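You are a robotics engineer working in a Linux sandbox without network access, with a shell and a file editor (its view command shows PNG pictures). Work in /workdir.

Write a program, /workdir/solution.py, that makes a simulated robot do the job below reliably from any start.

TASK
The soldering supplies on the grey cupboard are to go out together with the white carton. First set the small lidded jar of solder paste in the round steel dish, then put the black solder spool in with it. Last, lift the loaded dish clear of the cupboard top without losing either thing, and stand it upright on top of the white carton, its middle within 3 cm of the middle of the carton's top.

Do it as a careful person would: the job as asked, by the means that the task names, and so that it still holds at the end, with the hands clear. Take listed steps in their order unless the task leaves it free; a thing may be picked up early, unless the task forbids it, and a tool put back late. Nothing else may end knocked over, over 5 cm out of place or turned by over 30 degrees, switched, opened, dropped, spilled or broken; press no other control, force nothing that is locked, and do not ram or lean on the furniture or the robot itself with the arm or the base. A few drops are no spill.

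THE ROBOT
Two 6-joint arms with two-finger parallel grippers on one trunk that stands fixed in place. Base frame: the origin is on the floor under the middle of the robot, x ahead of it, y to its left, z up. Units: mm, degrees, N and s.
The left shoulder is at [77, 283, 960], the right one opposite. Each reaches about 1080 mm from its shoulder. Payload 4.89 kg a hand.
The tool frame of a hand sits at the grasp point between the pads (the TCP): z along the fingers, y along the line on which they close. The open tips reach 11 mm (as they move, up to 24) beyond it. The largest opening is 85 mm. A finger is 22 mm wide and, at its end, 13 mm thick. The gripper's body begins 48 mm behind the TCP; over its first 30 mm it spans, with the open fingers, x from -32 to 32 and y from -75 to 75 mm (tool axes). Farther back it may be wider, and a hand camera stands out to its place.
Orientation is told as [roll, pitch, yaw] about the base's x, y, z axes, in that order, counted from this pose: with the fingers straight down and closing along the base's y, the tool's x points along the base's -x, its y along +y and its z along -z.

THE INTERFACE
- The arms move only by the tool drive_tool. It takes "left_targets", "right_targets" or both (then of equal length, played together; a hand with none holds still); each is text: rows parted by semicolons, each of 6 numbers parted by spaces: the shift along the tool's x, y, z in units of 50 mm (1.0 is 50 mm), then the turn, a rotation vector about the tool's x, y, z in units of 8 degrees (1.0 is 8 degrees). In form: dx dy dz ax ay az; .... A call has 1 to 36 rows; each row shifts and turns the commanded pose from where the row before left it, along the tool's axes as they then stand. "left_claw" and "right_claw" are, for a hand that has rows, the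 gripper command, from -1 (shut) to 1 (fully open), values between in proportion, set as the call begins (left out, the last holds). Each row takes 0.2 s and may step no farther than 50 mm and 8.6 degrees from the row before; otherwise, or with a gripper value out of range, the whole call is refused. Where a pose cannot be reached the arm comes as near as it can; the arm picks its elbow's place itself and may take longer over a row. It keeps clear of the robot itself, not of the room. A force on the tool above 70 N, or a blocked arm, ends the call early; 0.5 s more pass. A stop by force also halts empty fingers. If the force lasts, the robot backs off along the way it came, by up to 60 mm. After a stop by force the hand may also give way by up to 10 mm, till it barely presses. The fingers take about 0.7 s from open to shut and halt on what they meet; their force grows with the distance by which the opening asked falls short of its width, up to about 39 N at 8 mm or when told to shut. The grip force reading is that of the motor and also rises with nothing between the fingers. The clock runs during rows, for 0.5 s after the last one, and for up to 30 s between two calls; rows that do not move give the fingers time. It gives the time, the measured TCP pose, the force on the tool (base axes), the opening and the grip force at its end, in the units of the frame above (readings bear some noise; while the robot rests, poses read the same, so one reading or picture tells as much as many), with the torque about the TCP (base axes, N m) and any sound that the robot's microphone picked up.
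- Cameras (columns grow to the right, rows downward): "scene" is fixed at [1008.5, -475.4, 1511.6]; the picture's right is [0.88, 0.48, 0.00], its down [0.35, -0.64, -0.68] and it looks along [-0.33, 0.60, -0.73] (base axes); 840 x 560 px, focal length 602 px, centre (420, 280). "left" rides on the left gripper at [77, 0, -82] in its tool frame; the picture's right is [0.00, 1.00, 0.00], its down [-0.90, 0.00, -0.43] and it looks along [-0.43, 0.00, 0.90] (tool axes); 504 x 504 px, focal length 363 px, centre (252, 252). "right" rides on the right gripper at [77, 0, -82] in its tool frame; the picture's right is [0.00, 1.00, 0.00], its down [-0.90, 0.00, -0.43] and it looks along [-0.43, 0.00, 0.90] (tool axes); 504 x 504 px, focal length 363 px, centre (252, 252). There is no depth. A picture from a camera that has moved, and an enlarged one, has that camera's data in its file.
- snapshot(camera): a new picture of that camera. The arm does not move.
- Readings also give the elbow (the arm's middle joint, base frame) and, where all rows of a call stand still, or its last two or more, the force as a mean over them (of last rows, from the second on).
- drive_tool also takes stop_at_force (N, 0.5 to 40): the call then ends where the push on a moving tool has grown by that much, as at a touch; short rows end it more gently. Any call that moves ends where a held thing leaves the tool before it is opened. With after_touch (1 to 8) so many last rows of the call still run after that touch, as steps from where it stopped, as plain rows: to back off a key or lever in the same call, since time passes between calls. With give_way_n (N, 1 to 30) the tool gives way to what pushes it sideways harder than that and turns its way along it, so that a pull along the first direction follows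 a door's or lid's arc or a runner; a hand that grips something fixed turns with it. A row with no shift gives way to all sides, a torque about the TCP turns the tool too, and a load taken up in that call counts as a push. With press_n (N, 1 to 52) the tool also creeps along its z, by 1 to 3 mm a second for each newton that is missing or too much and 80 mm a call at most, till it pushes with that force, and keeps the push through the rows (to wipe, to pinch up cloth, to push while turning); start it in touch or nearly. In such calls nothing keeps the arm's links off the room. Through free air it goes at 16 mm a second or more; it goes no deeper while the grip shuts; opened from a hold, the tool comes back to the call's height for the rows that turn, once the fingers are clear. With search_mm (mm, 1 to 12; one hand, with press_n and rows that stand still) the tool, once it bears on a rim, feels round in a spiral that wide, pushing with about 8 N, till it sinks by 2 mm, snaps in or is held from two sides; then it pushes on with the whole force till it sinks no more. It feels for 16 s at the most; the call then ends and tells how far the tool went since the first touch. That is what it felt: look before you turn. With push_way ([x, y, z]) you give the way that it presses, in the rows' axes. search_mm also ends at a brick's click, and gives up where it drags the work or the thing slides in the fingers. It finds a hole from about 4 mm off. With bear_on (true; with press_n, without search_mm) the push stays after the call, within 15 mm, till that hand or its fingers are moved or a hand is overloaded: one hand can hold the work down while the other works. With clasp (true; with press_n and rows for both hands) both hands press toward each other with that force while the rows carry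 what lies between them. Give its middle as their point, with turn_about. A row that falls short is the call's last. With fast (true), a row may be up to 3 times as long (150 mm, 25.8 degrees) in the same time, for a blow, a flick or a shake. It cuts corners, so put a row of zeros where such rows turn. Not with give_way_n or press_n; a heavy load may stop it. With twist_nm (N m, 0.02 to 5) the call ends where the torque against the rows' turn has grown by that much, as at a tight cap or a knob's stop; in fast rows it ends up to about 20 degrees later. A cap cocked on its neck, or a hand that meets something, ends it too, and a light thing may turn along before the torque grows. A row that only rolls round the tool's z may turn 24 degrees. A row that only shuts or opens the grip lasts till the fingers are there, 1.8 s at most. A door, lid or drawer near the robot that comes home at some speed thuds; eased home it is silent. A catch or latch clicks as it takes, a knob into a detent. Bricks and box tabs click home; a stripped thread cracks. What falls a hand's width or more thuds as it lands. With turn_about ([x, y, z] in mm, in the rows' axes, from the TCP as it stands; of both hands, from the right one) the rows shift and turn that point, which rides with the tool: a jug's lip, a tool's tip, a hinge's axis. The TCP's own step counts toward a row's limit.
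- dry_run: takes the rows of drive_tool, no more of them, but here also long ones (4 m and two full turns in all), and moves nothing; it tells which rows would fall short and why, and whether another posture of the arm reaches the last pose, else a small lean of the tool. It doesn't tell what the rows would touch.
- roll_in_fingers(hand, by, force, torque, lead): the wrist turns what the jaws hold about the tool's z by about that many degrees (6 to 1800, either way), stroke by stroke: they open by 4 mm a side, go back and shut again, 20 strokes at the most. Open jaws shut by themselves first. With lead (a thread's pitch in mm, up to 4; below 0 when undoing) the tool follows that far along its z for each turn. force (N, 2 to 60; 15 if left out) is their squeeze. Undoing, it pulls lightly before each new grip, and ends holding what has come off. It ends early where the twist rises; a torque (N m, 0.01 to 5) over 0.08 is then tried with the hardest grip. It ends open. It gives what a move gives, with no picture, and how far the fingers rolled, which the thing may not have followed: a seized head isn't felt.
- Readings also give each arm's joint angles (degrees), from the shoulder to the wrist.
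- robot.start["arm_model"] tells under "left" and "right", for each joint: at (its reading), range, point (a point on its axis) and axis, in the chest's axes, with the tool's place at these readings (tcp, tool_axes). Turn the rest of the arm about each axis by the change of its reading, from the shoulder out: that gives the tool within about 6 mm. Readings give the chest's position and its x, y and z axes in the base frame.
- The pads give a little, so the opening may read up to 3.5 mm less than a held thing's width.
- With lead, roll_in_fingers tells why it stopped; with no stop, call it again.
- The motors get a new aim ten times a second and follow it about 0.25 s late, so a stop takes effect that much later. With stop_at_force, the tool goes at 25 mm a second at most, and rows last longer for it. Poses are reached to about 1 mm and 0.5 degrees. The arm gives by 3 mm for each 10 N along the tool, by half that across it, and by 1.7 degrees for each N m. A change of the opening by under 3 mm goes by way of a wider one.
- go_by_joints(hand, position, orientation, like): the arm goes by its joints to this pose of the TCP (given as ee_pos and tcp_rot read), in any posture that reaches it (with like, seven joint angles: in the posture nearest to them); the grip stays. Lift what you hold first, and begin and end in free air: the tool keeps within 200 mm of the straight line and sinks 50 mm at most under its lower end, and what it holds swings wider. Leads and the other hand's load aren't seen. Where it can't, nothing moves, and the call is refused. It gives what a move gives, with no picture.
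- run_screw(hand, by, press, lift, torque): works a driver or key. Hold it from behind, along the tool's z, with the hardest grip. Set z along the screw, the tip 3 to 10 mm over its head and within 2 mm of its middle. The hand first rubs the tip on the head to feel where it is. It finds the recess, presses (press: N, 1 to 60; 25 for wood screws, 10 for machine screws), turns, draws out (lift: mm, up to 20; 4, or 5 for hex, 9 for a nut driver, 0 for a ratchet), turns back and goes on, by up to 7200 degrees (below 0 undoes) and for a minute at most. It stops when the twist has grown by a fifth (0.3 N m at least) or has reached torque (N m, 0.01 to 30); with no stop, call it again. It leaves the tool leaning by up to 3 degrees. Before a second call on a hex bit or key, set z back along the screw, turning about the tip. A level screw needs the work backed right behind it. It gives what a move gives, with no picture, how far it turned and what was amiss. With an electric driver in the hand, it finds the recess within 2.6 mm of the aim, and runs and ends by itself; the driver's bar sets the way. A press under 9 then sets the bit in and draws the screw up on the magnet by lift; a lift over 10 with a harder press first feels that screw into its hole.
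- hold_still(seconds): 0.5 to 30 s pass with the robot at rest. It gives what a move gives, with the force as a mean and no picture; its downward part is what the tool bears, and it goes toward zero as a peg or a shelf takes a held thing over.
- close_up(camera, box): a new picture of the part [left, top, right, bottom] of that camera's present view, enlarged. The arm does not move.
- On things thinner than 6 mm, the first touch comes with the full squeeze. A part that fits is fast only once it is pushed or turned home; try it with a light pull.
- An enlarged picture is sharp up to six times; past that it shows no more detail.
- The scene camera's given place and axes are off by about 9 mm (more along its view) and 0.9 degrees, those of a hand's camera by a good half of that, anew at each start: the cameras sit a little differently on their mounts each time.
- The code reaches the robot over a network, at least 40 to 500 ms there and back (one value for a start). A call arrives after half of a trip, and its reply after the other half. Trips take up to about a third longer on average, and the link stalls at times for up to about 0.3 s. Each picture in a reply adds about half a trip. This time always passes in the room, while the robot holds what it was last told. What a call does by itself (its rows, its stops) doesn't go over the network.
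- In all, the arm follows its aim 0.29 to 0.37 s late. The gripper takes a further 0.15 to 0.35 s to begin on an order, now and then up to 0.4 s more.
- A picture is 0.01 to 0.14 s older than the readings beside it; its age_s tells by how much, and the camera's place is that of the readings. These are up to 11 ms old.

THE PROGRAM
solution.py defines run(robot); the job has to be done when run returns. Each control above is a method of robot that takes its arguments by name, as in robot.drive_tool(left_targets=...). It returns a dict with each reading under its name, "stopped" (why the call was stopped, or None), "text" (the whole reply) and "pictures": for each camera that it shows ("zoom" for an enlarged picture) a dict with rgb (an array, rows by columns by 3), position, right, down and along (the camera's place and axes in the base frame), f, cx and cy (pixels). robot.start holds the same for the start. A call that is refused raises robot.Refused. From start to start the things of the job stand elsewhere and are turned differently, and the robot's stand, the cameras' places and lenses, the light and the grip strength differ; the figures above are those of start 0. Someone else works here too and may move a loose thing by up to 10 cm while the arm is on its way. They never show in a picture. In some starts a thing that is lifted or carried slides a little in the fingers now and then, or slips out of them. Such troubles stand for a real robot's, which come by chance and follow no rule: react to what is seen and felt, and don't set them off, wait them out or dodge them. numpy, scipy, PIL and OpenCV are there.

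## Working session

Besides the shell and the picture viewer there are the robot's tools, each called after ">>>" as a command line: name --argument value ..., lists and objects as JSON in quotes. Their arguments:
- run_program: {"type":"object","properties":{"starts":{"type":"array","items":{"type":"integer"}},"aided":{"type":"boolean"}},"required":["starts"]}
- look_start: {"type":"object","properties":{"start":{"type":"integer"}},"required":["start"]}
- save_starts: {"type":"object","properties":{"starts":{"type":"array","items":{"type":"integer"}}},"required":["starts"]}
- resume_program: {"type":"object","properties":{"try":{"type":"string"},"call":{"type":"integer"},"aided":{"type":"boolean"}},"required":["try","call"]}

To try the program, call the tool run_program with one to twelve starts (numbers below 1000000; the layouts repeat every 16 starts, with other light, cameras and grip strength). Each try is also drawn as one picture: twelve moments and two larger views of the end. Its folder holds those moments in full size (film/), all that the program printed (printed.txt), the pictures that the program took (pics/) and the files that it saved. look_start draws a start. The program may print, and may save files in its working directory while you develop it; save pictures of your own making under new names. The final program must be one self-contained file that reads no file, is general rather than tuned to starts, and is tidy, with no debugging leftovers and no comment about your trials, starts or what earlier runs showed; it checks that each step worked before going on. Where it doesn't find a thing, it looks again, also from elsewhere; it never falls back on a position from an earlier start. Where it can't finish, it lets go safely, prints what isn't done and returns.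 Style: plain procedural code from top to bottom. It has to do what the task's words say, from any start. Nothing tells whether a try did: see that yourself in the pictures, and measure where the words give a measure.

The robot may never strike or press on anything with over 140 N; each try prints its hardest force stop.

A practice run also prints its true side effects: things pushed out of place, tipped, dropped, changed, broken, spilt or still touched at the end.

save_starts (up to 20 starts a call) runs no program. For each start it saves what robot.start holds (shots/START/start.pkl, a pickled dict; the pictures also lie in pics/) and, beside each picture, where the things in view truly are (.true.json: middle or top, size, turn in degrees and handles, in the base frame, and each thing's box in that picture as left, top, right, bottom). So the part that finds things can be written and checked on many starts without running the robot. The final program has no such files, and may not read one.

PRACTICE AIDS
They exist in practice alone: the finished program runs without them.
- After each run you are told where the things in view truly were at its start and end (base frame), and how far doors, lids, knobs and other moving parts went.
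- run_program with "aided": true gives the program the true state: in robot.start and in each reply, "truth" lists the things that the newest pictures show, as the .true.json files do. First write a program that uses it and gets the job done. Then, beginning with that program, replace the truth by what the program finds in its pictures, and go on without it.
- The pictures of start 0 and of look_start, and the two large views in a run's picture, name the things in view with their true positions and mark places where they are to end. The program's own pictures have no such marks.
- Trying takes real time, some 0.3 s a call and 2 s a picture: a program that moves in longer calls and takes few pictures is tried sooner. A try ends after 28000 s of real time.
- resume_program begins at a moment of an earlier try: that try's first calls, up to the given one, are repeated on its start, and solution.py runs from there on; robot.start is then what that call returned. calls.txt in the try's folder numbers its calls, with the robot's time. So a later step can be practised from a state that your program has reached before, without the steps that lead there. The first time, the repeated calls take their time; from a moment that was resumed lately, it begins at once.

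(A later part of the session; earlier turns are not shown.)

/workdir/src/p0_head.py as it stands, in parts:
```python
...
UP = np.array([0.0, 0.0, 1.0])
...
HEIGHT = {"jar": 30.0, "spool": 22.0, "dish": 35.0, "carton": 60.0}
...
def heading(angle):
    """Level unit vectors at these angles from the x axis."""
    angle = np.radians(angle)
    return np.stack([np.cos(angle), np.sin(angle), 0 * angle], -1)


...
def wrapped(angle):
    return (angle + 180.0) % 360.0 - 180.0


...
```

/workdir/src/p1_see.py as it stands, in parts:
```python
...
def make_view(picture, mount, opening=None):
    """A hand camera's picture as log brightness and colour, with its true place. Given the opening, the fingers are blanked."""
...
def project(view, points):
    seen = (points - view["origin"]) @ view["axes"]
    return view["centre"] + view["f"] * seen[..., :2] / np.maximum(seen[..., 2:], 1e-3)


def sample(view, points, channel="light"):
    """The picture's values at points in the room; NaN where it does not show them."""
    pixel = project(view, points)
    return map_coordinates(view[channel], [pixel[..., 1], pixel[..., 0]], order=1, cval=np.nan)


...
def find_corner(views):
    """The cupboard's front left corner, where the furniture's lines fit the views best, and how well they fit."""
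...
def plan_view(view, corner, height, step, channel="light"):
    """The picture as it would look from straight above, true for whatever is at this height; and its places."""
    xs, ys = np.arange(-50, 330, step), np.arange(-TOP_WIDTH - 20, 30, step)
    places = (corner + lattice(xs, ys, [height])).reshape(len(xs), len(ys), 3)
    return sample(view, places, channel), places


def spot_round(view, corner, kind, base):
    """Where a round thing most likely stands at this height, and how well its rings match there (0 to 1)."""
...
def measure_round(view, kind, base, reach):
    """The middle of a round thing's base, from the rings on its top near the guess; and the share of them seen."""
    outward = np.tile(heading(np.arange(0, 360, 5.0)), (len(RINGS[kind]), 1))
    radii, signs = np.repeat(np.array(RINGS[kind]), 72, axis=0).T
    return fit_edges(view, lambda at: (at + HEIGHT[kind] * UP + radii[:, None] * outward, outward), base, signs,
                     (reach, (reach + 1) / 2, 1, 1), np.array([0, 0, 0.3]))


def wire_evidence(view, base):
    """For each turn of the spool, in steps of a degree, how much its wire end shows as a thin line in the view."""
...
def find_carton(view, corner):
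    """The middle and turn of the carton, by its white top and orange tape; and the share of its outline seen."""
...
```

>>> run_program --starts '[32,33,34,35,36,37,38,39]' --aided true

```text
start 32: the program ran to its end; ended at 29 s after 28 calls; force stops 0; side effects: none; picture: runs/010_start32/film.png
truly, at the start (base frame, mm): solder paste jar middle [920.0, 150.0, 814.0], turned -90.0 degrees; steel dish middle [834.0, 44.0, 818.0], turned 55.0 degrees; solder spool middle [844.0, 171.0, 815.0], turned -29.0 degrees; sealed carton of phone screens middle [830.0, -140.0, 830.0], turned -90.0 degrees; blue keypad phone middle [830.0, -310.0, 806.0], turned -90.0 degrees
truly, at the end (base frame, mm): solder paste jar middle [920.0, 150.0, 814.0], turned -90.0 degrees; steel dish middle [834.0, 44.0, 818.0], turned 55.0 degrees; solder spool middle [844.0, 171.0, 815.0], turned -29.0 degrees; sealed carton of phone screens middle [830.0, -140.0, 830.0], turned -90.0 degrees; lid middle [920.0, 150.0, 825.0], turned -90.0 degrees; flat battery middle [850.0, 260.0, 802.0], turned -94.0 degrees; flex strips drawer middle [1069.0, 165.0, 974.0], slid to 0.0 (shut 0.0, open 113.0); new battery middle [850.0, 350.0, 802.0], turned -84.0 degrees; speakers drawer middle [1069.0, 165.0, 1026.0], slid to -0.0 (shut 0.0, open 113.0); antennas drawer middle [1069.0, 165.0, 922.0], slid to -0.0 (shut 0.0, open 113.0); ports drawer middle [1069.0, 254.0, 974.0], slid to 0.0 (shut 0.0, open 113.0); sim trays drawer middle [1069.0, 254.0, 1026.0], slid to 0.0 (shut 0.0, open 113.0); mics drawer middle [1069.0, 254.0, 922.0], slid to 0.0 (shut 0.0, open 113.0); lenses drawer middle [1069.0, 165.0, 870.0], slid to -0.0 (shut 0.0, open 113.0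); shields drawer middle [1069.0, 76.0, 974.0], slid to -0.0 (shut 0.0, open 113.0); camera lens cover middle [1065.0, 151.0, 861.0], turned 133.0 degrees
truly, parts that move: buzzers drawer slides from 0 (shut) to 113 (open) mm: 0 at the start, 0 to 0 on the way, 0 at the end; shields drawer slides from 0 (shut) to 113 (open) mm: -0 at the start, -0 to -0 on the way, -0 at the end; speakers drawer slides from 0 (shut) to 113 (open) mm: -0 at the start, -0 to -0 on the way, -0 at the end; flex strips drawer slides from 0 (shut) to 113 (open) mm: 0 at the start, 0 to 0 on the way, 0 at the end; sockets drawer slides from 0 (shut) to 113 (open) mm: -0 at the start, -0 to -0 on the way, -0 at the end; antennas drawer slides from 0 (shut) to 113 (open) mm: -0 at the start, -0 to -0 on the way, -0 at the end; picks drawer slides from 0 (shut) to 113 (open) mm: 0 at the start, 0 to 0 on the way, 0 at the end; sim trays drawer slides from 0 (shut) to 113 (open) mm: 0 at the start, 0 to 0 on the way, 0 at the end
[True, True, True] [734. 419.   0.]
left [ 808.   69. 1051.    0.    0.    0.] None
left [831. 157. 977.  40.   0.   0.] None
left [831. 188. 977. -40.   0.   0.] None

start 33: the program ran to its end; ended at 34 s after 26 calls; force stops 0; side effects: none; picture: runs/010_start33/film.png
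truly, at the start (base frame, mm): solder paste jar middle [920.0, 100.0, 814.0], turned -90.0 degrees; steel dish middle [850.0, 0.0, 818.0], turned -90.0 degrees; solder spool middle [796.0, 101.0, 815.0], turned 60.0 degrees; sealed carton of phone screens middle [830.0, -190.0, 830.0], turned -90.0 degrees; blue keypad phone middle [830.0, -360.0, 806.0], turned -90.0 degrees; flat battery middle [850.0, 210.0, 802.0], turned -94.0 degrees
truly, at the end (base frame, mm): solder paste jar middle [920.0, 100.0, 814.0], turned -90.0 degrees; steel dish middle [850.0, 0.0, 818.0], turned -90.0 degrees; solder spool middle [796.0, 101.0, 815.0], turned 60.0 degrees; sealed carton of phone screens middle [830.0, -190.0, 830.0], turned -90.0 degrees; lid middle [920.0, 100.0, 825.0], turned -90.0 degrees; flat battery middle [850.0, 210.0, 802.0], turned -94.0 degrees; new battery middle [850.0, 300.0, 802.0], turned -84.0 degrees; flex strips drawer middle [1069.0, 115.0, 974.0], slid to 0.0 (shut 0.0, open 113.0); speakers drawer middle [1069.0, 115.0, 1026.0], slid to -0.0 (shut 0.0, open 113.0); antennas drawer middle [1069.0, 115.0, 922.0], slid to -0.0 (shut 0.0, open 113.0); ports drawer middle [1069.0, 204.0, 974.0], slid to 0.0 (shut 0.0, open 113.0); sim trays drawer middle [1069.0, 204.0, 1026.0], slid to 0.0 (shut 0.0, open 113.0); shields drawer middle [1069.0, 26.0, 974.0], slid to -0.0 (shut 0.0, open 113.0); mics drawer middle [1069.0, 204.0, 922.0], slid to 0.0 (shut 0.0, open 113.0); lenses drawer middle [1069.0, 115.0, 870.0], slid to -0.0 (shut 0.0, open 113.0); buzzers drawer middle [1069.0, 26.0, 1026.0], slid to 0.0 (shut 0.0, open 113.0)
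truly, parts that move: buzzers drawer slides from 0 (shut) to 113 (open) mm: 0 at the start, 0 to 0 on the way, 0 at the end; shields drawer slides from 0 (shut) to 113 (open) mm: -0 at the start, -0 to -0 on the way, -0 at the end; speakers drawer slides from 0 (shut) to 113 (open) mm: -0 at the start, -0 to -0 on the way, -0 at the end; flex strips drawer slides from 0 (shut) to 113 (open) mm: 0 at the start, 0 to 0 on the way, 0 at the end; sockets drawer slides from 0 (shut) to 113 (open) mm: -0 at the start, -0 to -0 on the way, -0 at the end; antennas drawer slides from 0 (shut) to 113 (open) mm: -0 at the start, -0 to -0 on the way, -0 at the end; picks drawer slides from 0 (shut) to 113 (open) mm: 0 at the start, 0 to 0 on the way, 0 at the end; sim trays drawer slides from 0 (shut) to 113 (open) mm: 0 at the start, 0 to 0 on the way, 0 at the end
[True, True, True] [735. 368.   0.]
left [ 789.   18. 1045.    0.    0.   -5.] None
left [776.  91. 977.  40.   0.   0.] None
left [776. 123. 977. -40.   0.   0.] None

start 34: the program ran to its end; ended at 29 s after 29 calls; force stops 0; side effects: none; picture: runs/010_start34/film.png
truly, at the start (base frame, mm): solder paste jar middle [920.0, 150.0, 814.0], turned -90.0 degrees; steel dish middle [850.0, 50.0, 818.0], turned -90.0 degrees; solder spool middle [801.0, 176.0, 815.0], turned 179.0 degrees; sealed carton of phone screens middle [830.0, -140.0, 830.0], turned -90.0 degrees; new battery middle [850.0, 350.0, 802.0], turned -84.0 degrees; flat battery middle [850.0, 260.0, 802.0], turned -94.0 degrees; lid middle [920.0, 150.0, 825.0], turned -90.0 degrees; screws drawer middle [1069.0, 343.0, 1026.0], slid to 0.0 (shut 0.0, open 113.0); sim trays drawer middle [1069.0, 254.0,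 1026.0], slid to 0.0 (shut 0.0, open 113.0); cameras drawer middle [1069.0, 343.0, 974.0], slid to -0.0 (shut 0.0, open 113.0); ports drawer middle [1069.0, 254.0, 974.0], slid to 0.0 (shut 0.0, open 113.0); keys drawer middle [1069.0, 343.0, 922.0], slid to 0.0 (shut 0.0, open 113.0); speakers drawer middle [1069.0, 165.0, 1026.0], slid to -0.0 (shut 0.0, open 113.0); mics drawer middle [1069.0, 254.0, 922.0], slid to 0.0 (shut 0.0, open 113.0); blue keypad phone middle [830.0, -310.0, 806.0], turned -90.0 degrees; flex strips drawer middle [1069.0, 165.0, 974.0], slid to 0.0 (shut 0.0, open 113.0)
truly, at the end (base frame, mm): solder paste jar middle [920.0, 150.0, 814.0], turned -90.0 degrees; steel dish middle [850.0, 50.0, 818.0], turned -90.0 degrees; solder spool middle [801.0, 176.0, 815.0], turned 179.0 degrees; sealed carton of phone screens middle [830.0, -140.0, 830.0], turned -90.0 degrees; flat battery middle [850.0, 260.0, 802.0], turned -94.0 degrees; lid middle [920.0, 150.0, 825.0], turned -90.0 degrees; new battery middle [850.0, 350.0, 802.0], turned -84.0 degrees; flex strips drawer middle [1069.0, 165.0, 974.0], slid to 0.0 (shut 0.0, open 113.0); speakers drawer middle [1069.0, 165.0, 1026.0], slid to -0.0 (shut 0.0, open 113.0); antennas drawer middle [1069.0, 165.0, 922.0], slid to -0.0 (shut 0.0, open 113.0); ports drawer middle [1069.0, 254.0, 974.0], slid to 0.0 (shut 0.0, open 113.0); sim trays drawer middle [1069.0, 254.0, 1026.0], slid to 0.0 (shut 0.0, open 113.0); mics drawer middle [1069.0, 254.0, 922.0], slid to 0.0 (shut 0.0, open 113.0); lenses drawer middle [1069.0, 165.0, 870.0], slid to -0.0 (shut 0.0, open 113.0); shields drawer middle [1069.0, 76.0, 974.0], slid to -0.0 (shut 0.0, open 113.0); camera lens cover middle [1065.0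, 151.0, 861.0], turned 133.0 degrees
truly, parts that move: screws drawer slides from 0 (shut) to 113 (open) mm: 0 at the start, 0 to 0 on the way, 0 at the end; sim trays drawer slides from 0 (shut) to 113 (open) mm: 0 at the start, 0 to 0 on the way, 0 at the end; cameras drawer slides from 0 (shut) to 113 (open) mm: -0 at the start, -0 to -0 on the way, -0 at the end; ports drawer slides from 0 (shut) to 113 (open) mm: 0 at the start, 0 to 0 on the way, 0 at the end; keys drawer slides from 0 (shut) to 113 (open) mm: 0 at the start, 0 to 0 on the way, 0 at the end; speakers drawer slides from 0 (shut) to 113 (open) mm: -0 at the start, -0 to -0 on the way, -0 at the end; mics drawer slides from 0 (shut) to 113 (open) mm: 0 at the start, 0 to 0 on the way, 0 at the end; flex strips drawer slides from 0 (shut) to 113 (open) mm: 0 at the start, 0 to 0 on the way, 0 at the end
[True, True, True] [734. 419.   0.]
left [ 808.   69. 1051.    0.    0.    0.] None
left [778. 156. 977.  40.   0.   0.] None
left [778. 188. 977. -40.   0.   0.] None

start 35: the program ran to its end; ended at 31 s after 28 calls; force stops 0; side effects: none; picture: runs/010_start35/film.png
truly, at the start (base frame, mm): solder paste jar middle [920.0, 150.0, 814.0], turned -90.0 degrees; steel dish middle [805.0, 62.0, 818.0], turned 11.0 degrees; solder spool middle [962.0, 215.0, 815.0], turned 57.0 degrees; sealed carton of phone screens middle [830.0, -140.0, 830.0], turned -90.0 degrees
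truly, at the end (base frame, mm): solder paste jar middle [920.0, 150.0, 814.0], turned -90.0 degrees; steel dish middle [805.0, 62.0, 818.0], turned 11.0 degrees; solder spool middle [962.0, 215.0, 815.0], turned 57.0 degrees; sealed carton of phone screens middle [830.0, -140.0, 830.0], turned -90.0 degrees; lid middle [920.0, 150.0, 825.0], turned -90.0 degrees; ports drawer middle [1069.0, 255.0, 974.0], slid to 0.0 (shut 0.0, open 113.0); flex strips drawer middle [1069.0, 166.0, 974.0], slid to 0.0 (shut 0.0, open 113.0); mics drawer middle [1069.0, 255.0, 922.0], slid to 0.0 (shut 0.0, open 113.0); sim trays drawer middle [1069.0, 255.0, 1026.0], slid to 0.0 (shut 0.0, open 113.0); antennas drawer middle [1069.0, 166.0, 922.0], slid to -0.0 (shut 0.0, open 113.0); speakers drawer middle [1069.0, 166.0, 1026.0], slid to -0.0 (shut 0.0, open 113.0); flat battery middle [850.0, 260.0, 802.0], turned -94.0 degrees; fuses drawer middle [1069.0, 255.0, 870.0], slid to 0.0 (shut 0.0, open 113.0); lenses drawer middle [1069.0, 166.0, 870.0], slid to -0.0 (shut 0.0, open 113.0); camera lens cover middle [1065.0, 152.0, 861.0], turned 133.0 degrees; cameras drawer middle [1069.0, 344.0, 974.0], slid to -0.0 (shut 0.0, open 113.0)
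truly, parts that move: buzzers drawer slides from 0 (shut) to 113 (open) mm: 0 at the start, 0 to 0 on the way, 0 at the end; shields drawer slides from 0 (shut) to 113 (open) mm: -0 at the start, -0 to -0 on the way, -0 at the end; speakers drawer slides from 0 (shut) to 113 (open) mm: -0 at the start, -0 to -0 on the way, -0 at the end; flex strips drawer slides from 0 (shut) to 113 (open) mm: 0 at the start, 0 to 0 on the way, 0 at the end; sockets drawer slides from 0 (shut) to 113 (open) mm: -0 at the start, -0 to -0 on the way, -0 at the end; antennas drawer slides from 0 (shut) to 113 (open) mm: -0 at the start, -0 to -0 on the way, -0 at the end; picks drawer slides from 0 (shut) to 113 (open) mm: 0 at the start, 0 to 0 on the way, 0 at the end; sim trays drawer slides from 0 (shut) to 113 (open) mm: 0 at the start, 0 to 0 on the way, 0 at the end
[True, True, True] [737. 420.   0.]
left [ 811.   70. 1051.    0.    0.    0.] None
left [912. 180. 966.  40.   0. -15.] None
left [910. 216. 971.   5.   0. -10.] None

start 36: the program ran to its end; ended at 34 s after 26 calls; force stops 0; side effects: none; picture: runs/010_start36/film.png
truly, at the start (base frame, mm): solder paste jar middle [920.0, 150.0, 814.0], turned -90.0 degrees; steel dish middle [850.0, 50.0, 818.0], turned -90.0 degrees; solder spool middle [804.0, 183.0, 815.0], turned 176.0 degrees; sealed carton of phone screens middle [830.0, -140.0, 830.0], turned -90.0 degrees; flat battery middle [850.0, 260.0, 802.0], turned -94.0 degrees; new battery middle [850.0, 350.0, 802.0], turned -84.0 degrees; lid middle [920.0, 150.0, 825.0], turned -90.0 degrees; sim trays drawer middle [1069.0, 255.0, 1026.0], slid to 0.0 (shut 0.0, open 113.0); screws drawer middle [1069.0, 344.0,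 1026.0], slid to 0.0 (shut 0.0, open 113.0); ports drawer middle [1069.0, 255.0, 974.0], slid to 0.0 (shut 0.0, open 113.0); speakers drawer middle [1069.0, 166.0, 1026.0], slid to -0.0 (shut 0.0, open 113.0); cameras drawer middle [1069.0, 344.0, 974.0], slid to -0.0 (shut 0.0, open 113.0); flex strips drawer middle [1069.0, 166.0, 974.0], slid to 0.0 (shut 0.0, open 113.0); mics drawer middle [1069.0, 255.0, 922.0], slid to 0.0 (shut 0.0, open 113.0); keys drawer middle [1069.0, 344.0, 922.0], slid to 0.0 (shut 0.0, open 113.0)
truly, at the end (base frame, mm): solder paste jar middle [920.0, 150.0, 814.0], turned -90.0 degrees; steel dish middle [850.0, 50.0, 818.0], turned -90.0 degrees; solder spool middle [804.0, 183.0, 815.0], turned 176.0 degrees; sealed carton of phone screens middle [830.0, -140.0, 830.0], turned -90.0 degrees; flat battery middle [850.0, 260.0, 802.0], turned -94.0 degrees; lid middle [920.0, 150.0, 825.0], turned -90.0 degrees; new battery middle [850.0, 350.0, 802.0], turned -84.0 degrees; flex strips drawer middle [1069.0, 166.0, 974.0], slid to 0.0 (shut 0.0, open 113.0); speakers drawer middle [1069.0, 166.0, 1026.0], slid to -0.0 (shut 0.0, open 113.0); ports drawer middle [1069.0, 255.0, 974.0], slid to 0.0 (shut 0.0, open 113.0); antennas drawer middle [1069.0, 166.0, 922.0], slid to -0.0 (shut 0.0, open 113.0); sim trays drawer middle [1069.0, 255.0, 1026.0], slid to 0.0 (shut 0.0, open 113.0); mics drawer middle [1069.0, 255.0, 922.0], slid to 0.0 (shut 0.0, open 113.0); lenses drawer middle [1069.0, 166.0, 870.0], slid to -0.0 (shut 0.0, open 113.0); shields drawer middle [1069.0, 77.0, 974.0], slid to -0.0 (shut 0.0, open 113.0); fuses drawer middle [1069.0, 255.0, 870.0], slid to 0.0 (shut 0.0, open 113.0)
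truly, parts that move: sim trays drawer slides from 0 (shut) to 113 (open) mm: 0 at the start, 0 to 0 on the way, 0 at the end; screws drawer slides from 0 (shut) to 113 (open) mm: 0 at the start, 0 to 0 on the way, 0 at the end; ports drawer slides from 0 (shut) to 113 (open) mm: 0 at the start, 0 to 0 on the way, 0 at the end; speakers drawer slides from 0 (shut) to 113 (open) mm: -0 at the start, -0 to -0 on the way, -0 at the end; cameras drawer slides from 0 (shut) to 113 (open) mm: -0 at the start, -0 to -0 on the way, -0 at the end; flex strips drawer slides from 0 (shut) to 113 (open) mm: 0 at the start, 0 to 0 on the way, 0 at the end; mics drawer slides from 0 (shut) to 113 (open) mm: 0 at the start, 0 to 0 on the way, 0 at the end; keys drawer slides from 0 (shut) to 113 (open) mm: 0 at the start, 0 to 0 on the way, 0 at the end
[True, True, True] [738. 419.   0.]
left [ 812.   69. 1051.    0.    0.    0.] None
left [781. 163. 977.  40.   0.   0.] None
left [781. 195. 977. -40.   0.   0.] None

start 37: the program ran to its end; ended at 30 s after 28 calls; force stops 0; side effects: none; picture: runs/010_start37/film.png
truly, at the start (base frame, mm): solder paste jar middle [920.0, 200.0, 814.0], turned -90.0 degrees; steel dish middle [807.0, 98.0, 818.0], turned 92.0 degrees; solder spool middle [851.0, 212.0, 815.0], turned 144.0 degrees; sealed carton of phone screens middle [822.0, -97.0, 830.0], turned -82.0 degrees; flat battery middle [850.0, 310.0, 802.0], turned -94.0 degrees; new battery middle [850.0, 400.0, 802.0], turned -84.0 degrees; blue keypad phone middle [830.0, -260.0, 806.0], turned -90.0 degrees; lid middle [920.0, 200.0, 825.0], turned -90.0 degrees; phone speaker middle [1038.0, 215.0, 1019.0], turned -80.0 degrees; sim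 trays drawer middle [1069.0, 304.0, 1026.0], slid to 0.0 (shut 0.0, open 113.0); cameras drawer middle [1069.0, 393.0, 974.0], slid to -0.0 (shut 0.0, open 113.0); ports drawer middle [1069.0, 304.0, 974.0], slid to 0.0 (shut 0.0, open 113.0); thin shield can middle [1025.0, 142.0, 965.0], turned -176.0 degrees; speakers drawer middle [1069.0, 215.0, 1026.0], slid to -0.0 (shut 0.0, open 113.0); keys drawer middle [1069.0, 393.0, 922.0], slid to 0.0 (shut 0.0, open 113.0); wiping cloth middle [994.0, -223.0, 803.0]
truly, at the end (base frame, mm): solder paste jar middle [920.0, 200.0, 814.0], turned -90.0 degrees; steel dish middle [807.0, 98.0, 818.0], turned 92.0 degrees; solder spool middle [851.0, 212.0, 815.0], turned 144.0 degrees; sealed carton of phone screens middle [822.0, -97.0, 830.0], turned -82.0 degrees; lid middle [920.0, 200.0, 825.0], turned -90.0 degrees; flat battery middle [850.0, 310.0, 802.0], turned -94.0 degrees; new battery middle [850.0, 400.0, 802.0], turned -84.0 degrees; antennas drawer middle [1069.0, 215.0, 922.0], slid to -0.0 (shut 0.0, open 113.0); ports drawer middle [1069.0, 304.0, 974.0], slid to 0.0 (shut 0.0, open 113.0); sim trays drawer middle [1069.0, 304.0, 1026.0], slid to 0.0 (shut 0.0, open 113.0); mics drawer middle [1069.0, 304.0, 922.0], slid to 0.0 (shut 0.0, open 113.0); shields drawer middle [1069.0, 126.0, 974.0], slid to -0.0 (shut 0.0, open 113.0); lenses drawer middle [1069.0, 215.0, 870.0], slid to -0.0 (shut 0.0, open 113.0); camera lens cover middle [1065.0, 201.0, 861.0], turned 133.0 degrees; buzzers drawer middle [1069.0, 126.0, 1026.0], slid to 0.0 (shut 0.0, open 113.0); sockets drawer middle [1069.0, 126.0, 922.0], slid to -0.0 (shut 0.0, open 113.0)
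truly, parts that move: sim trays drawer slides from 0 (shut) to 113 (open) mm: 0 at the start, 0 to 0 on the way, 0 at the end; cameras drawer slides from 0 (shut) to 113 (open) mm: -0 at the start, -0 to -0 on the way, -0 at the end; ports drawer slides from 0 (shut) to 113 (open) mm: 0 at the start, 0 to 0 on the way, 0 at the end; speakers drawer slides from 0 (shut) to 113 (open) mm: -0 at the start, -0 to -0 on the way, -0 at the end; keys drawer slides from 0 (shut) to 113 (open) mm: 0 at the start, 0 to 0 on the way, 0 at the end; mics drawer slides from 0 (shut) to 113 (open) mm: 0 at the start, 0 to 0 on the way, 0 at the end; buzzers drawer slides from 0 (shut) to 113 (open) mm: 0 at the start, 0 to 0 on the way, 0 at the end; shields drawer slides from 0 (shut) to 113 (open) mm: -0 at the start, -0 to -0 on the way, -0 at the end
[True, True, True] [736. 469.   0.]
left [ 810.  119. 1051.    0.    0.    0.] None
left [826. 195. 977.  40.   0.   0.] None
left [826. 227. 977. -40.   0.   0.] None

start 38: the program ran to its end; ended at 29 s after 26 calls; force stops 0; side effects: none; picture: runs/010_start38/film.png
truly, at the start (base frame, mm): solder paste jar middle [920.0, 100.0, 814.0], turned -90.0 degrees; steel dish middle [911.0, 9.0, 818.0], turned 81.0 degrees; solder spool middle [795.0, 40.0, 815.0], turned -5.0 degrees; sealed carton of phone screens middle [830.0, -190.0, 830.0], turned -90.0 degrees; blue keypad phone middle [830.0, -360.0, 806.0], turned -90.0 degrees
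truly, at the end (base frame, mm): solder paste jar middle [920.0, 100.0, 814.0], turned -90.0 degrees; steel dish middle [911.0, 9.0, 818.0], turned 81.0 degrees; solder spool middle [795.0, 40.0, 815.0], turned -5.0 degrees; sealed carton of phone screens middle [830.0, -190.0, 830.0], turned -90.0 degrees; lid middle [920.0, 100.0, 825.0], turned -90.0 degrees; flat battery middle [850.0, 210.0, 802.0], turned -94.0 degrees; shields drawer middle [1069.0, 26.0, 974.0], slid to -0.0 (shut 0.0, open 113.0); flex strips drawer middle [1069.0, 115.0, 974.0], slid to 0.0 (shut 0.0, open 113.0); buzzers drawer middle [1069.0, 26.0, 1026.0], slid to 0.0 (shut 0.0, open 113.0); sockets drawer middle [1069.0, 26.0, 922.0], slid to -0.0 (shut 0.0, open 113.0); speakers drawer middle [1069.0, 115.0, 1026.0], slid to -0.0 (shut 0.0, open 113.0); antennas drawer middle [1069.0, 115.0, 922.0], slid to -0.0 (shut 0.0, open 113.0); new battery middle [850.0, 300.0, 802.0], turned -84.0 degrees; picks drawer middle [1069.0, 26.0, 870.0], slid to 0.0 (shut 0.0, open 113.0); lenses drawer middle [1069.0, 115.0, 870.0], slid to -0.0 (shut 0.0, open 113.0); battery charger middle [990.0, -110.0, 813.0], turned -90.0 degrees
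truly, parts that move: buzzers drawer slides from 0 (shut) to 113 (open) mm: 0 at the start, 0 to 0 on the way, 0 at the end; shields drawer slides from 0 (shut) to 113 (open) mm: -0 at the start, -0 to -0 on the way, -0 at the end; speakers drawer slides from 0 (shut) to 113 (open) mm: -0 at the start, -0 to -0 on the way, -0 at the end; flex strips drawer slides from 0 (shut) to 113 (open) mm: 0 at the start, 0 to 0 on the way, 0 at the end; sockets drawer slides from 0 (shut) to 113 (open) mm: -0 at the start, -0 to -0 on the way, -0 at the end; antennas drawer slides from 0 (shut) to 113 (open) mm: -0 at the start, -0 to -0 on the way, -0 at the end; picks drawer slides from 0 (shut) to 113 (open) mm: 0 at the start, 0 to 0 on the way, 0 at the end; sim trays drawer slides from 0 (shut) to 113 (open) mm: 0 at the start, 0 to 0 on the way, 0 at the end
[True, True, True] [736. 372.   0.]
left [ 790.   22. 1045.    0.    0.   -5.] None
left [781.  28. 977.  40.   0.   0.] None
left [781.  59. 977. -40.   0.   0.] None

start 39: the program ran to its end; ended at 28 s after 26 calls; force stops 0; side effects: none; picture: runs/010_start39/film.png
truly, at the start (base frame, mm): solder paste jar middle [920.0, 100.0, 814.0], turned -90.0 degrees; steel dish middle [823.0, -4.0, 818.0], turned 78.0 degrees; solder spool middle [844.0, 118.0, 815.0], turned -5.0 degrees; sealed carton of phone screens middle [830.0, -190.0, 830.0], turned -90.0 degrees; flat battery middle [850.0, 210.0, 802.0], turned -94.0 degrees; new battery middle [850.0, 300.0, 802.0], turned -84.0 degrees; lid middle [920.0, 100.0, 825.0], turned -90.0 degrees; blue keypad phone middle [830.0, -360.0, 806.0], turned -90.0 degrees
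truly, at the end (base frame, mm): solder paste jar middle [920.0, 100.0, 814.0], turned -90.0 degrees; steel dish middle [823.0, -4.0, 818.0], turned 78.0 degrees; solder spool middle [844.0, 118.0, 815.0], turned -5.0 degrees; sealed carton of phone screens middle [830.0, -190.0, 830.0], turned -90.0 degrees; lid middle [920.0, 100.0, 825.0], turned -90.0 degrees; flat battery middle [850.0, 210.0, 802.0], turned -94.0 degrees; new battery middle [850.0, 300.0, 802.0], turned -84.0 degrees; flex strips drawer middle [1069.0, 115.0, 974.0], slid to 0.0 (shut 0.0, open 113.0); speakers drawer middle [1069.0, 115.0, 1026.0], slid to -0.0 (shut 0.0, open 113.0); antennas drawer middle [1069.0, 115.0, 922.0], slid to -0.0 (shut 0.0, open 113.0); ports drawer middle [1069.0, 204.0, 974.0], slid to 0.0 (shut 0.0, open 113.0); sim trays drawer middle [1069.0, 204.0, 1026.0], slid to 0.0 (shut 0.0, open 113.0); mics drawer middle [1069.0, 204.0, 922.0], slid to 0.0 (shut 0.0, open 113.0); lenses drawer middle [1069.0, 115.0, 870.0], slid to -0.0 (shut 0.0, open 113.0); shields drawer middle [1069.0, 26.0, 974.0], slid to -0.0 (shut 0.0, open 113.0); camera lens cover middle [1065.0, 101.0, 861.0], turned 133.0 degrees
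truly, parts that move: buzzers drawer slides from 0 (shut) to 113 (open) mm: 0 at the start, 0 to 0 on the way, 0 at the end; shields drawer slides from 0 (shut) to 113 (open) mm: -0 at the start, -0 to -0 on the way, -0 at the end; speakers drawer slides from 0 (shut) to 113 (open) mm: -0 at the start, -0 to -0 on the way, -0 at the end; flex strips drawer slides from 0 (shut) to 113 (open) mm: 0 at the start, 0 to 0 on the way, 0 at the end; sockets drawer slides from 0 (shut) to 113 (open) mm: -0 at the start, -0 to -0 on the way, -0 at the end; antennas drawer slides from 0 (shut) to 113 (open) mm: -0 at the start, -0 to -0 on the way, -0 at the end; picks drawer slides from 0 (shut) to 113 (open) mm: 0 at the start, 0 to 0 on the way, 0 at the end; sim trays drawer slides from 0 (shut) to 113 (open) mm: 0 at the start, 0 to 0 on the way, 0 at the end
[True, True, True] [734. 371.   0.]
left [ 788.   21. 1045.    0.    0.   -5.] None
left [830. 106. 977.  40.   0.   0.] None
left [830. 137. 977. -40.   0.   0.] None
```

```bash
cd /workdir; cat > dev/t3.py <<'E'
import pickle,json,time,sys,glob
exec(open('src/p0_head.py').read()); exec(open('src/p1_see.py').read())
np.set_printoptions(precision=1,suppress=True,linewidth=200)
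N={'jar':'solder paste jar','spool':'solder spool','dish':'steel dish'}
def load(f):
    D=pickle.load(open(f,'rb')); V=[]
    for r in D['log']:
        if r['call']=='snapshot' and r['opening']<80: continue
        k=list(r['pictures'])[0]; v=make_view(r['pictures'][k],D['mount'][r['args']['camera']],r['opening']); v['zoom']=k=='zoom'; v['rgb']=r['pictures'][k]['rgb']; V.append(v)
    T=D['truth']; B={k:np.array([*T[n]['centre'][:2],800.]) for k,n in N.items()}; tail=(T['solder spool']['yaw']+224.)%360; B['spool']-=6*heading(tail)
    return D,V,T,B,tail
if __name__=='__main__':
  for f in sorted(glob.glob('runs/01[01]_start*/log.pkl')):
    D,V,T,B,tail=load(f); c0=B['jar']*[1,1,0]-[187,-270,0]; t0=time.time()
    print(f[5:16],'corner',(D['corner']-c0)[:2],(find_corner([V[0]])[0]-c0)[:2],end=' ')
    c,sh=find_carton(V[0],D['corner']); t=T['sealed carton of phone screens']; print('carton',(c['base']-t['centre'])[:2],round((c['turn']-t['yaw']+90)%180-90,1),round(sh,2))
    for k in N:
        out=''
        for v in V:
            if v['zoom']:
                if abs(project(v,B[k]+HEIGHT[k]*UP)-252).max()<70:
                    b,sh=measure_round(v,k,B[k]+[1.5,-1,0],3); out+=' Z%s%.2f'%(b-B[k],sh)
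            else:
                b,sc=spot_round(v,D['corner'],k,800); e=np.linalg.norm(b-B[k]); out+=' | %s%.2f'%('' if e<4 else 'X',sc)
                b,sh=measure_round(v,k,b,3); out+=' %.2f'%sh
        print('  ',k,out)
    ev=[wire_evidence(v,measure_round(v,'spool',B['spool'],3)[0]) for v in V if v['zoom'] and abs(project(v,B['spool']+22*UP)-252).max()<90]
    def pk(e):
        k=e.argmax(); return '%d:%.3f/%.3f'%(wrapped(k-tail),e[k],e[abs(wrapped(np.arange(360)-k))>15].max())
    print('   tail',int(tail),[pk(e) for e in ev],pk(np.mean(ev,0)),round(time.time()-t0))
E
python3 dev/t3.py
```

```text
010_start32 corner [ 1. -1.] [ -3. -87.] carton [  2.6 107.4] -2.0 0.44
   jar  | 0.61 0.50 Z[ 2.3 -0.3 -1.5]1.00 | 0.62 0.76 | 0.70 0.73 Z[ 1.1 -1.4 -1.3]1.00
   spool  | 0.97 0.57 Z[ 1.5 -0.   0.7]0.62 | 0.97 0.61 Z[0.8 0.1 0.7]0.67 | 0.96 0.58 Z[ 0.5 -0.2  0.7]0.77
   dish  | 0.81 0.61 Z[ 1.3 -0.7 -1. ]0.89 | 0.70 0.82 | X0.61 0.24 Z[ 0.2 -1.2 -0.4]0.57
   tail 195 ['1:0.137/0.027', '-1:0.150/0.019', '-1:0.141/0.017'] -1:0.141/0.018 3
010_start33 corner [ 2. -2.] [-16. -88.] carton [ 1.5 80.2] -1.2 0.4
   jar  | 0.49 0.35 Z[ 2.4 -0.7 -1.5]1.00 | 0.59 0.58 | 0.54 0.53 Z[ 1.7 -2.  -1.2]1.00
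   spool  | 0.98 0.74 Z[1.6 0.1 0.7]0.94 | 0.98 0.78 Z[0.9 0.9 0.9]0.95 | 0.97 0.76 Z[ 0.8 -0.   1.1]1.00
   dish  | X0.77 0.62 Z[ 1.3 -1.1 -0. ]0.90 | 0.64 0.74 | 0.76 0.69 Z[ 0.5 -1.5  0.6]0.83
   tail 284 ['-1:0.150/0.017', '-2:0.150/0.041', '0:0.150/0.013'] 0:0.150/0.011 3
010_start34 corner [ 1. -1.] [1. 0.] carton [ 0.  99.8] -0.2 0.43
   jar  | 0.55 0.40 Z[ 1.7  0.5 -2.5]1.00 | 0.34 0.26 | 0.60 0.59 Z[ 2.1 -1.2 -2.1]1.00
   spool  | 0.97 0.73 Z[-0.3  0.1  0.5]0.89 | 0.97 0.77 Z[-0.2 -0.   0.6]0.92 | 0.96 0.78 Z[-0.2 -0.3  0.6]0.99
   dish  | X0.79 0.69 Z[ 0.5 -0.  -0.9]0.92 | X0.55 0.32 | 0.61 0.42 Z[ 0.8 -1.  -0.6]0.74
   tail 43 ['0:0.150/0.015', '0:0.150/0.016', '1:0.100/0.013'] 0:0.132/0.009 3
010_start35 corner [4. 0.] [-15. -85.] carton [ -2.4 113.3] 2.6 0.32
   jar  | 0.37 0.40 Z[ 1.9  1.2 -1.4]1.00 | 0.63 0.95 | 0.60 0.85 Z[ 1.3  0.1 -1.3]1.00
   spool  | X0.38 0.32 Z[ 1.8  1.6 -0.3]0.38 | 0.99 0.83 Z[0.1 0.3 1.7]0.99 | 0.98 0.80 Z[0.  0.6 1.9]1.00
   dish  | 0.82 0.54 Z[ 0.9  0.6 -0.5]0.97 | X0.26 0.28 | X0.32 0.22
   tail 281 ['-3:0.150/0.071', '-3:0.150/0.072', '-1:0.150/0.058'] -1:0.150/0.059 3
010_start36 corner [ 5. -1.] [ -2. -87.] carton [ 1. 90.] 0.2 0.51
   jar  | 0.62 0.40 Z[ 3.4  0.5 -2.2]1.00 | X0.26 0.25 | 0.62 0.56 Z[ 2.  -1.9 -1.5]1.00
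   spool  | 0.97 0.56 Z[ 2.  -0.1 -0.3]0.79 | 0.98 0.60 Z[ 0.6  1.1 -0.4]0.83 | 0.97 0.62 Z[ 0.7 -1.3 -0.2]0.92
   dish  | 0.80 0.38 Z[ 2.7  0.1 -1.9]0.88 | X0.59 0.26 | 0.54 0.51 Z[ 0.9 -1.2 -0. ]0.61
   tail 40 ['0:0.150/0.019', '0:0.150/0.018', '0:0.097/0.008'] 0:0.132/0.012 3
010_start37 corner [ 3. -1.] [  -1. -173.] carton [-11.   82.7] -0.0 0.43
   jar  | 0.53 0.43 Z[ 1.9 -0.4 -1.5]1.00 | 0.64 0.71 | 0.62 0.65 Z[ 1.5 -1.7 -0.9]1.00
   spool  | 0.99 0.65 Z[-0.2 -1.2  0.7]0.88 | 0.98 0.75 Z[-0.6 -0.4  0.7]0.81 | 0.97 0.67 Z[-0.6 -1.4  1.3]0.97
   dish  | X0.81 0.57 Z[ 1.3 -1.2 -1. ]0.92 | 0.60 0.67 | 0.60 0.24 Z[ 0.9 -1.8  0.3]0.68
   tail 8 ['-1:0.150/0.019', '-1:0.150/0.013', '-1:0.150/0.013'] -1:0.150/0.011 3
010_start38 corner [3. 2.] [-17. -86.] carton [ -0.1 109.9] -0.2 0.46
   jar  | 0.36 0.39 Z[ 1.7  0.9 -2.2]1.00 | 0.41 0.47 | X0.30 0.24 Z[ 0.1  0.2 -0.1]0.24
   spool  | 0.98 0.74 Z[0.2 0.7 1.3]1.00 | 0.98 0.85 Z[0.2 0.3 1.1]1.00 | 0.97 0.86 Z[0.3 0.9 0.7]1.00
   dish  | 0.79 0.61 Z[ 0.6  0.3 -0.6]0.99 | 0.58 0.61 | 0.72 0.67 Z[ 0.7 -0.  -0.9]0.83
   tail 219 ['1:0.145/0.011', '0:0.136/0.019', '0:0.150/0.021'] 1:0.144/0.022 3
010_start39 corner [1. 1.] [2. 0.] carton [  2.7 123.9] -1.6 0.41
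   jar  | 0.60 0.53 Z[ 1.4  0.8 -1.4]1.00 | 0.73 0.81 | 0.70 0.74 Z[ 1.1 -0.7 -1.1]1.00
   spool  | 0.97 0.60 Z[0.5 0.4 0.7]0.65 | 0.96 0.62 Z[0.3 0.7 0.8]0.69 | 0.96 0.59 Z[ 0.6 -0.1  0.6]0.64
   dish  | 0.77 0.75 Z[ 0.7  0.1 -0.5]0.88 | 0.55 0.67 | X0.59 0.22 Z[ 0.6 -0.8 -0.1]0.60
   tail 219 ['2:0.121/0.035', '2:0.126/0.024', '0:0.150/0.039'] 1:0.131/0.031 3
```

```bash
cd /workdir; cat > dev/t4.py <<'E'
import sys; sys.path.insert(0,'dev')
from t3 import *
ims=[]
for s in [33,35,37]:
    D,V,T,B,tail=load(f'runs/010_start{s}/log.pkl'); v=V[0]; im=v['rgb'].copy()
    b,sc=spot_round(v,D['corner'],'dish',800); print(b-B['dish'])
    for u in project(v,b+35*UP+50*heading(np.arange(0,360,10.))): cv2.circle(im,tuple(u.round().astype(int)),1,(255,0,0),-1)
    light, places = plan_view(v, D['corner'], 860, 4.0); w=plan_view(v, D['corner'], 860, 4.0,'warmth')[0]; print(np.nanmedian(w),np.nanpercentile(light,[50,97]))
    for P in ([830,T['sealed carton of phone screens']['centre'][1]+60,860],[795,T['sealed carton of phone screens']['centre'][1]+60,860],[900,B['jar'][1]-40,800]):
        print('   ',sample(v,np.array([P],float)),sample(v,np.array([P],float),'warmth'))
    ims.append(im)
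cv2.imwrite('dev/a.png',np.hstack(ims)[...,::-1])
E
python3 dev/t4.py
```

```text
[ 0. -5.  0.]
0.09200189 [4.8 5.3]
    [4.9] [0.7]
    [5.3] [0.2]
    [4.8] [0.1]
[-1. -3.  0.]
0.09036646 [4.8 5.3]
    [4.9] [0.7]
    [5.3] [0.2]
    [4.8] [0.1]
[-1. -5.  0.]
0.06104724 [4.7 5.3]
    [4.9] [0.6]
    [5.3] [0.1]
    [4.8] [0.]
```

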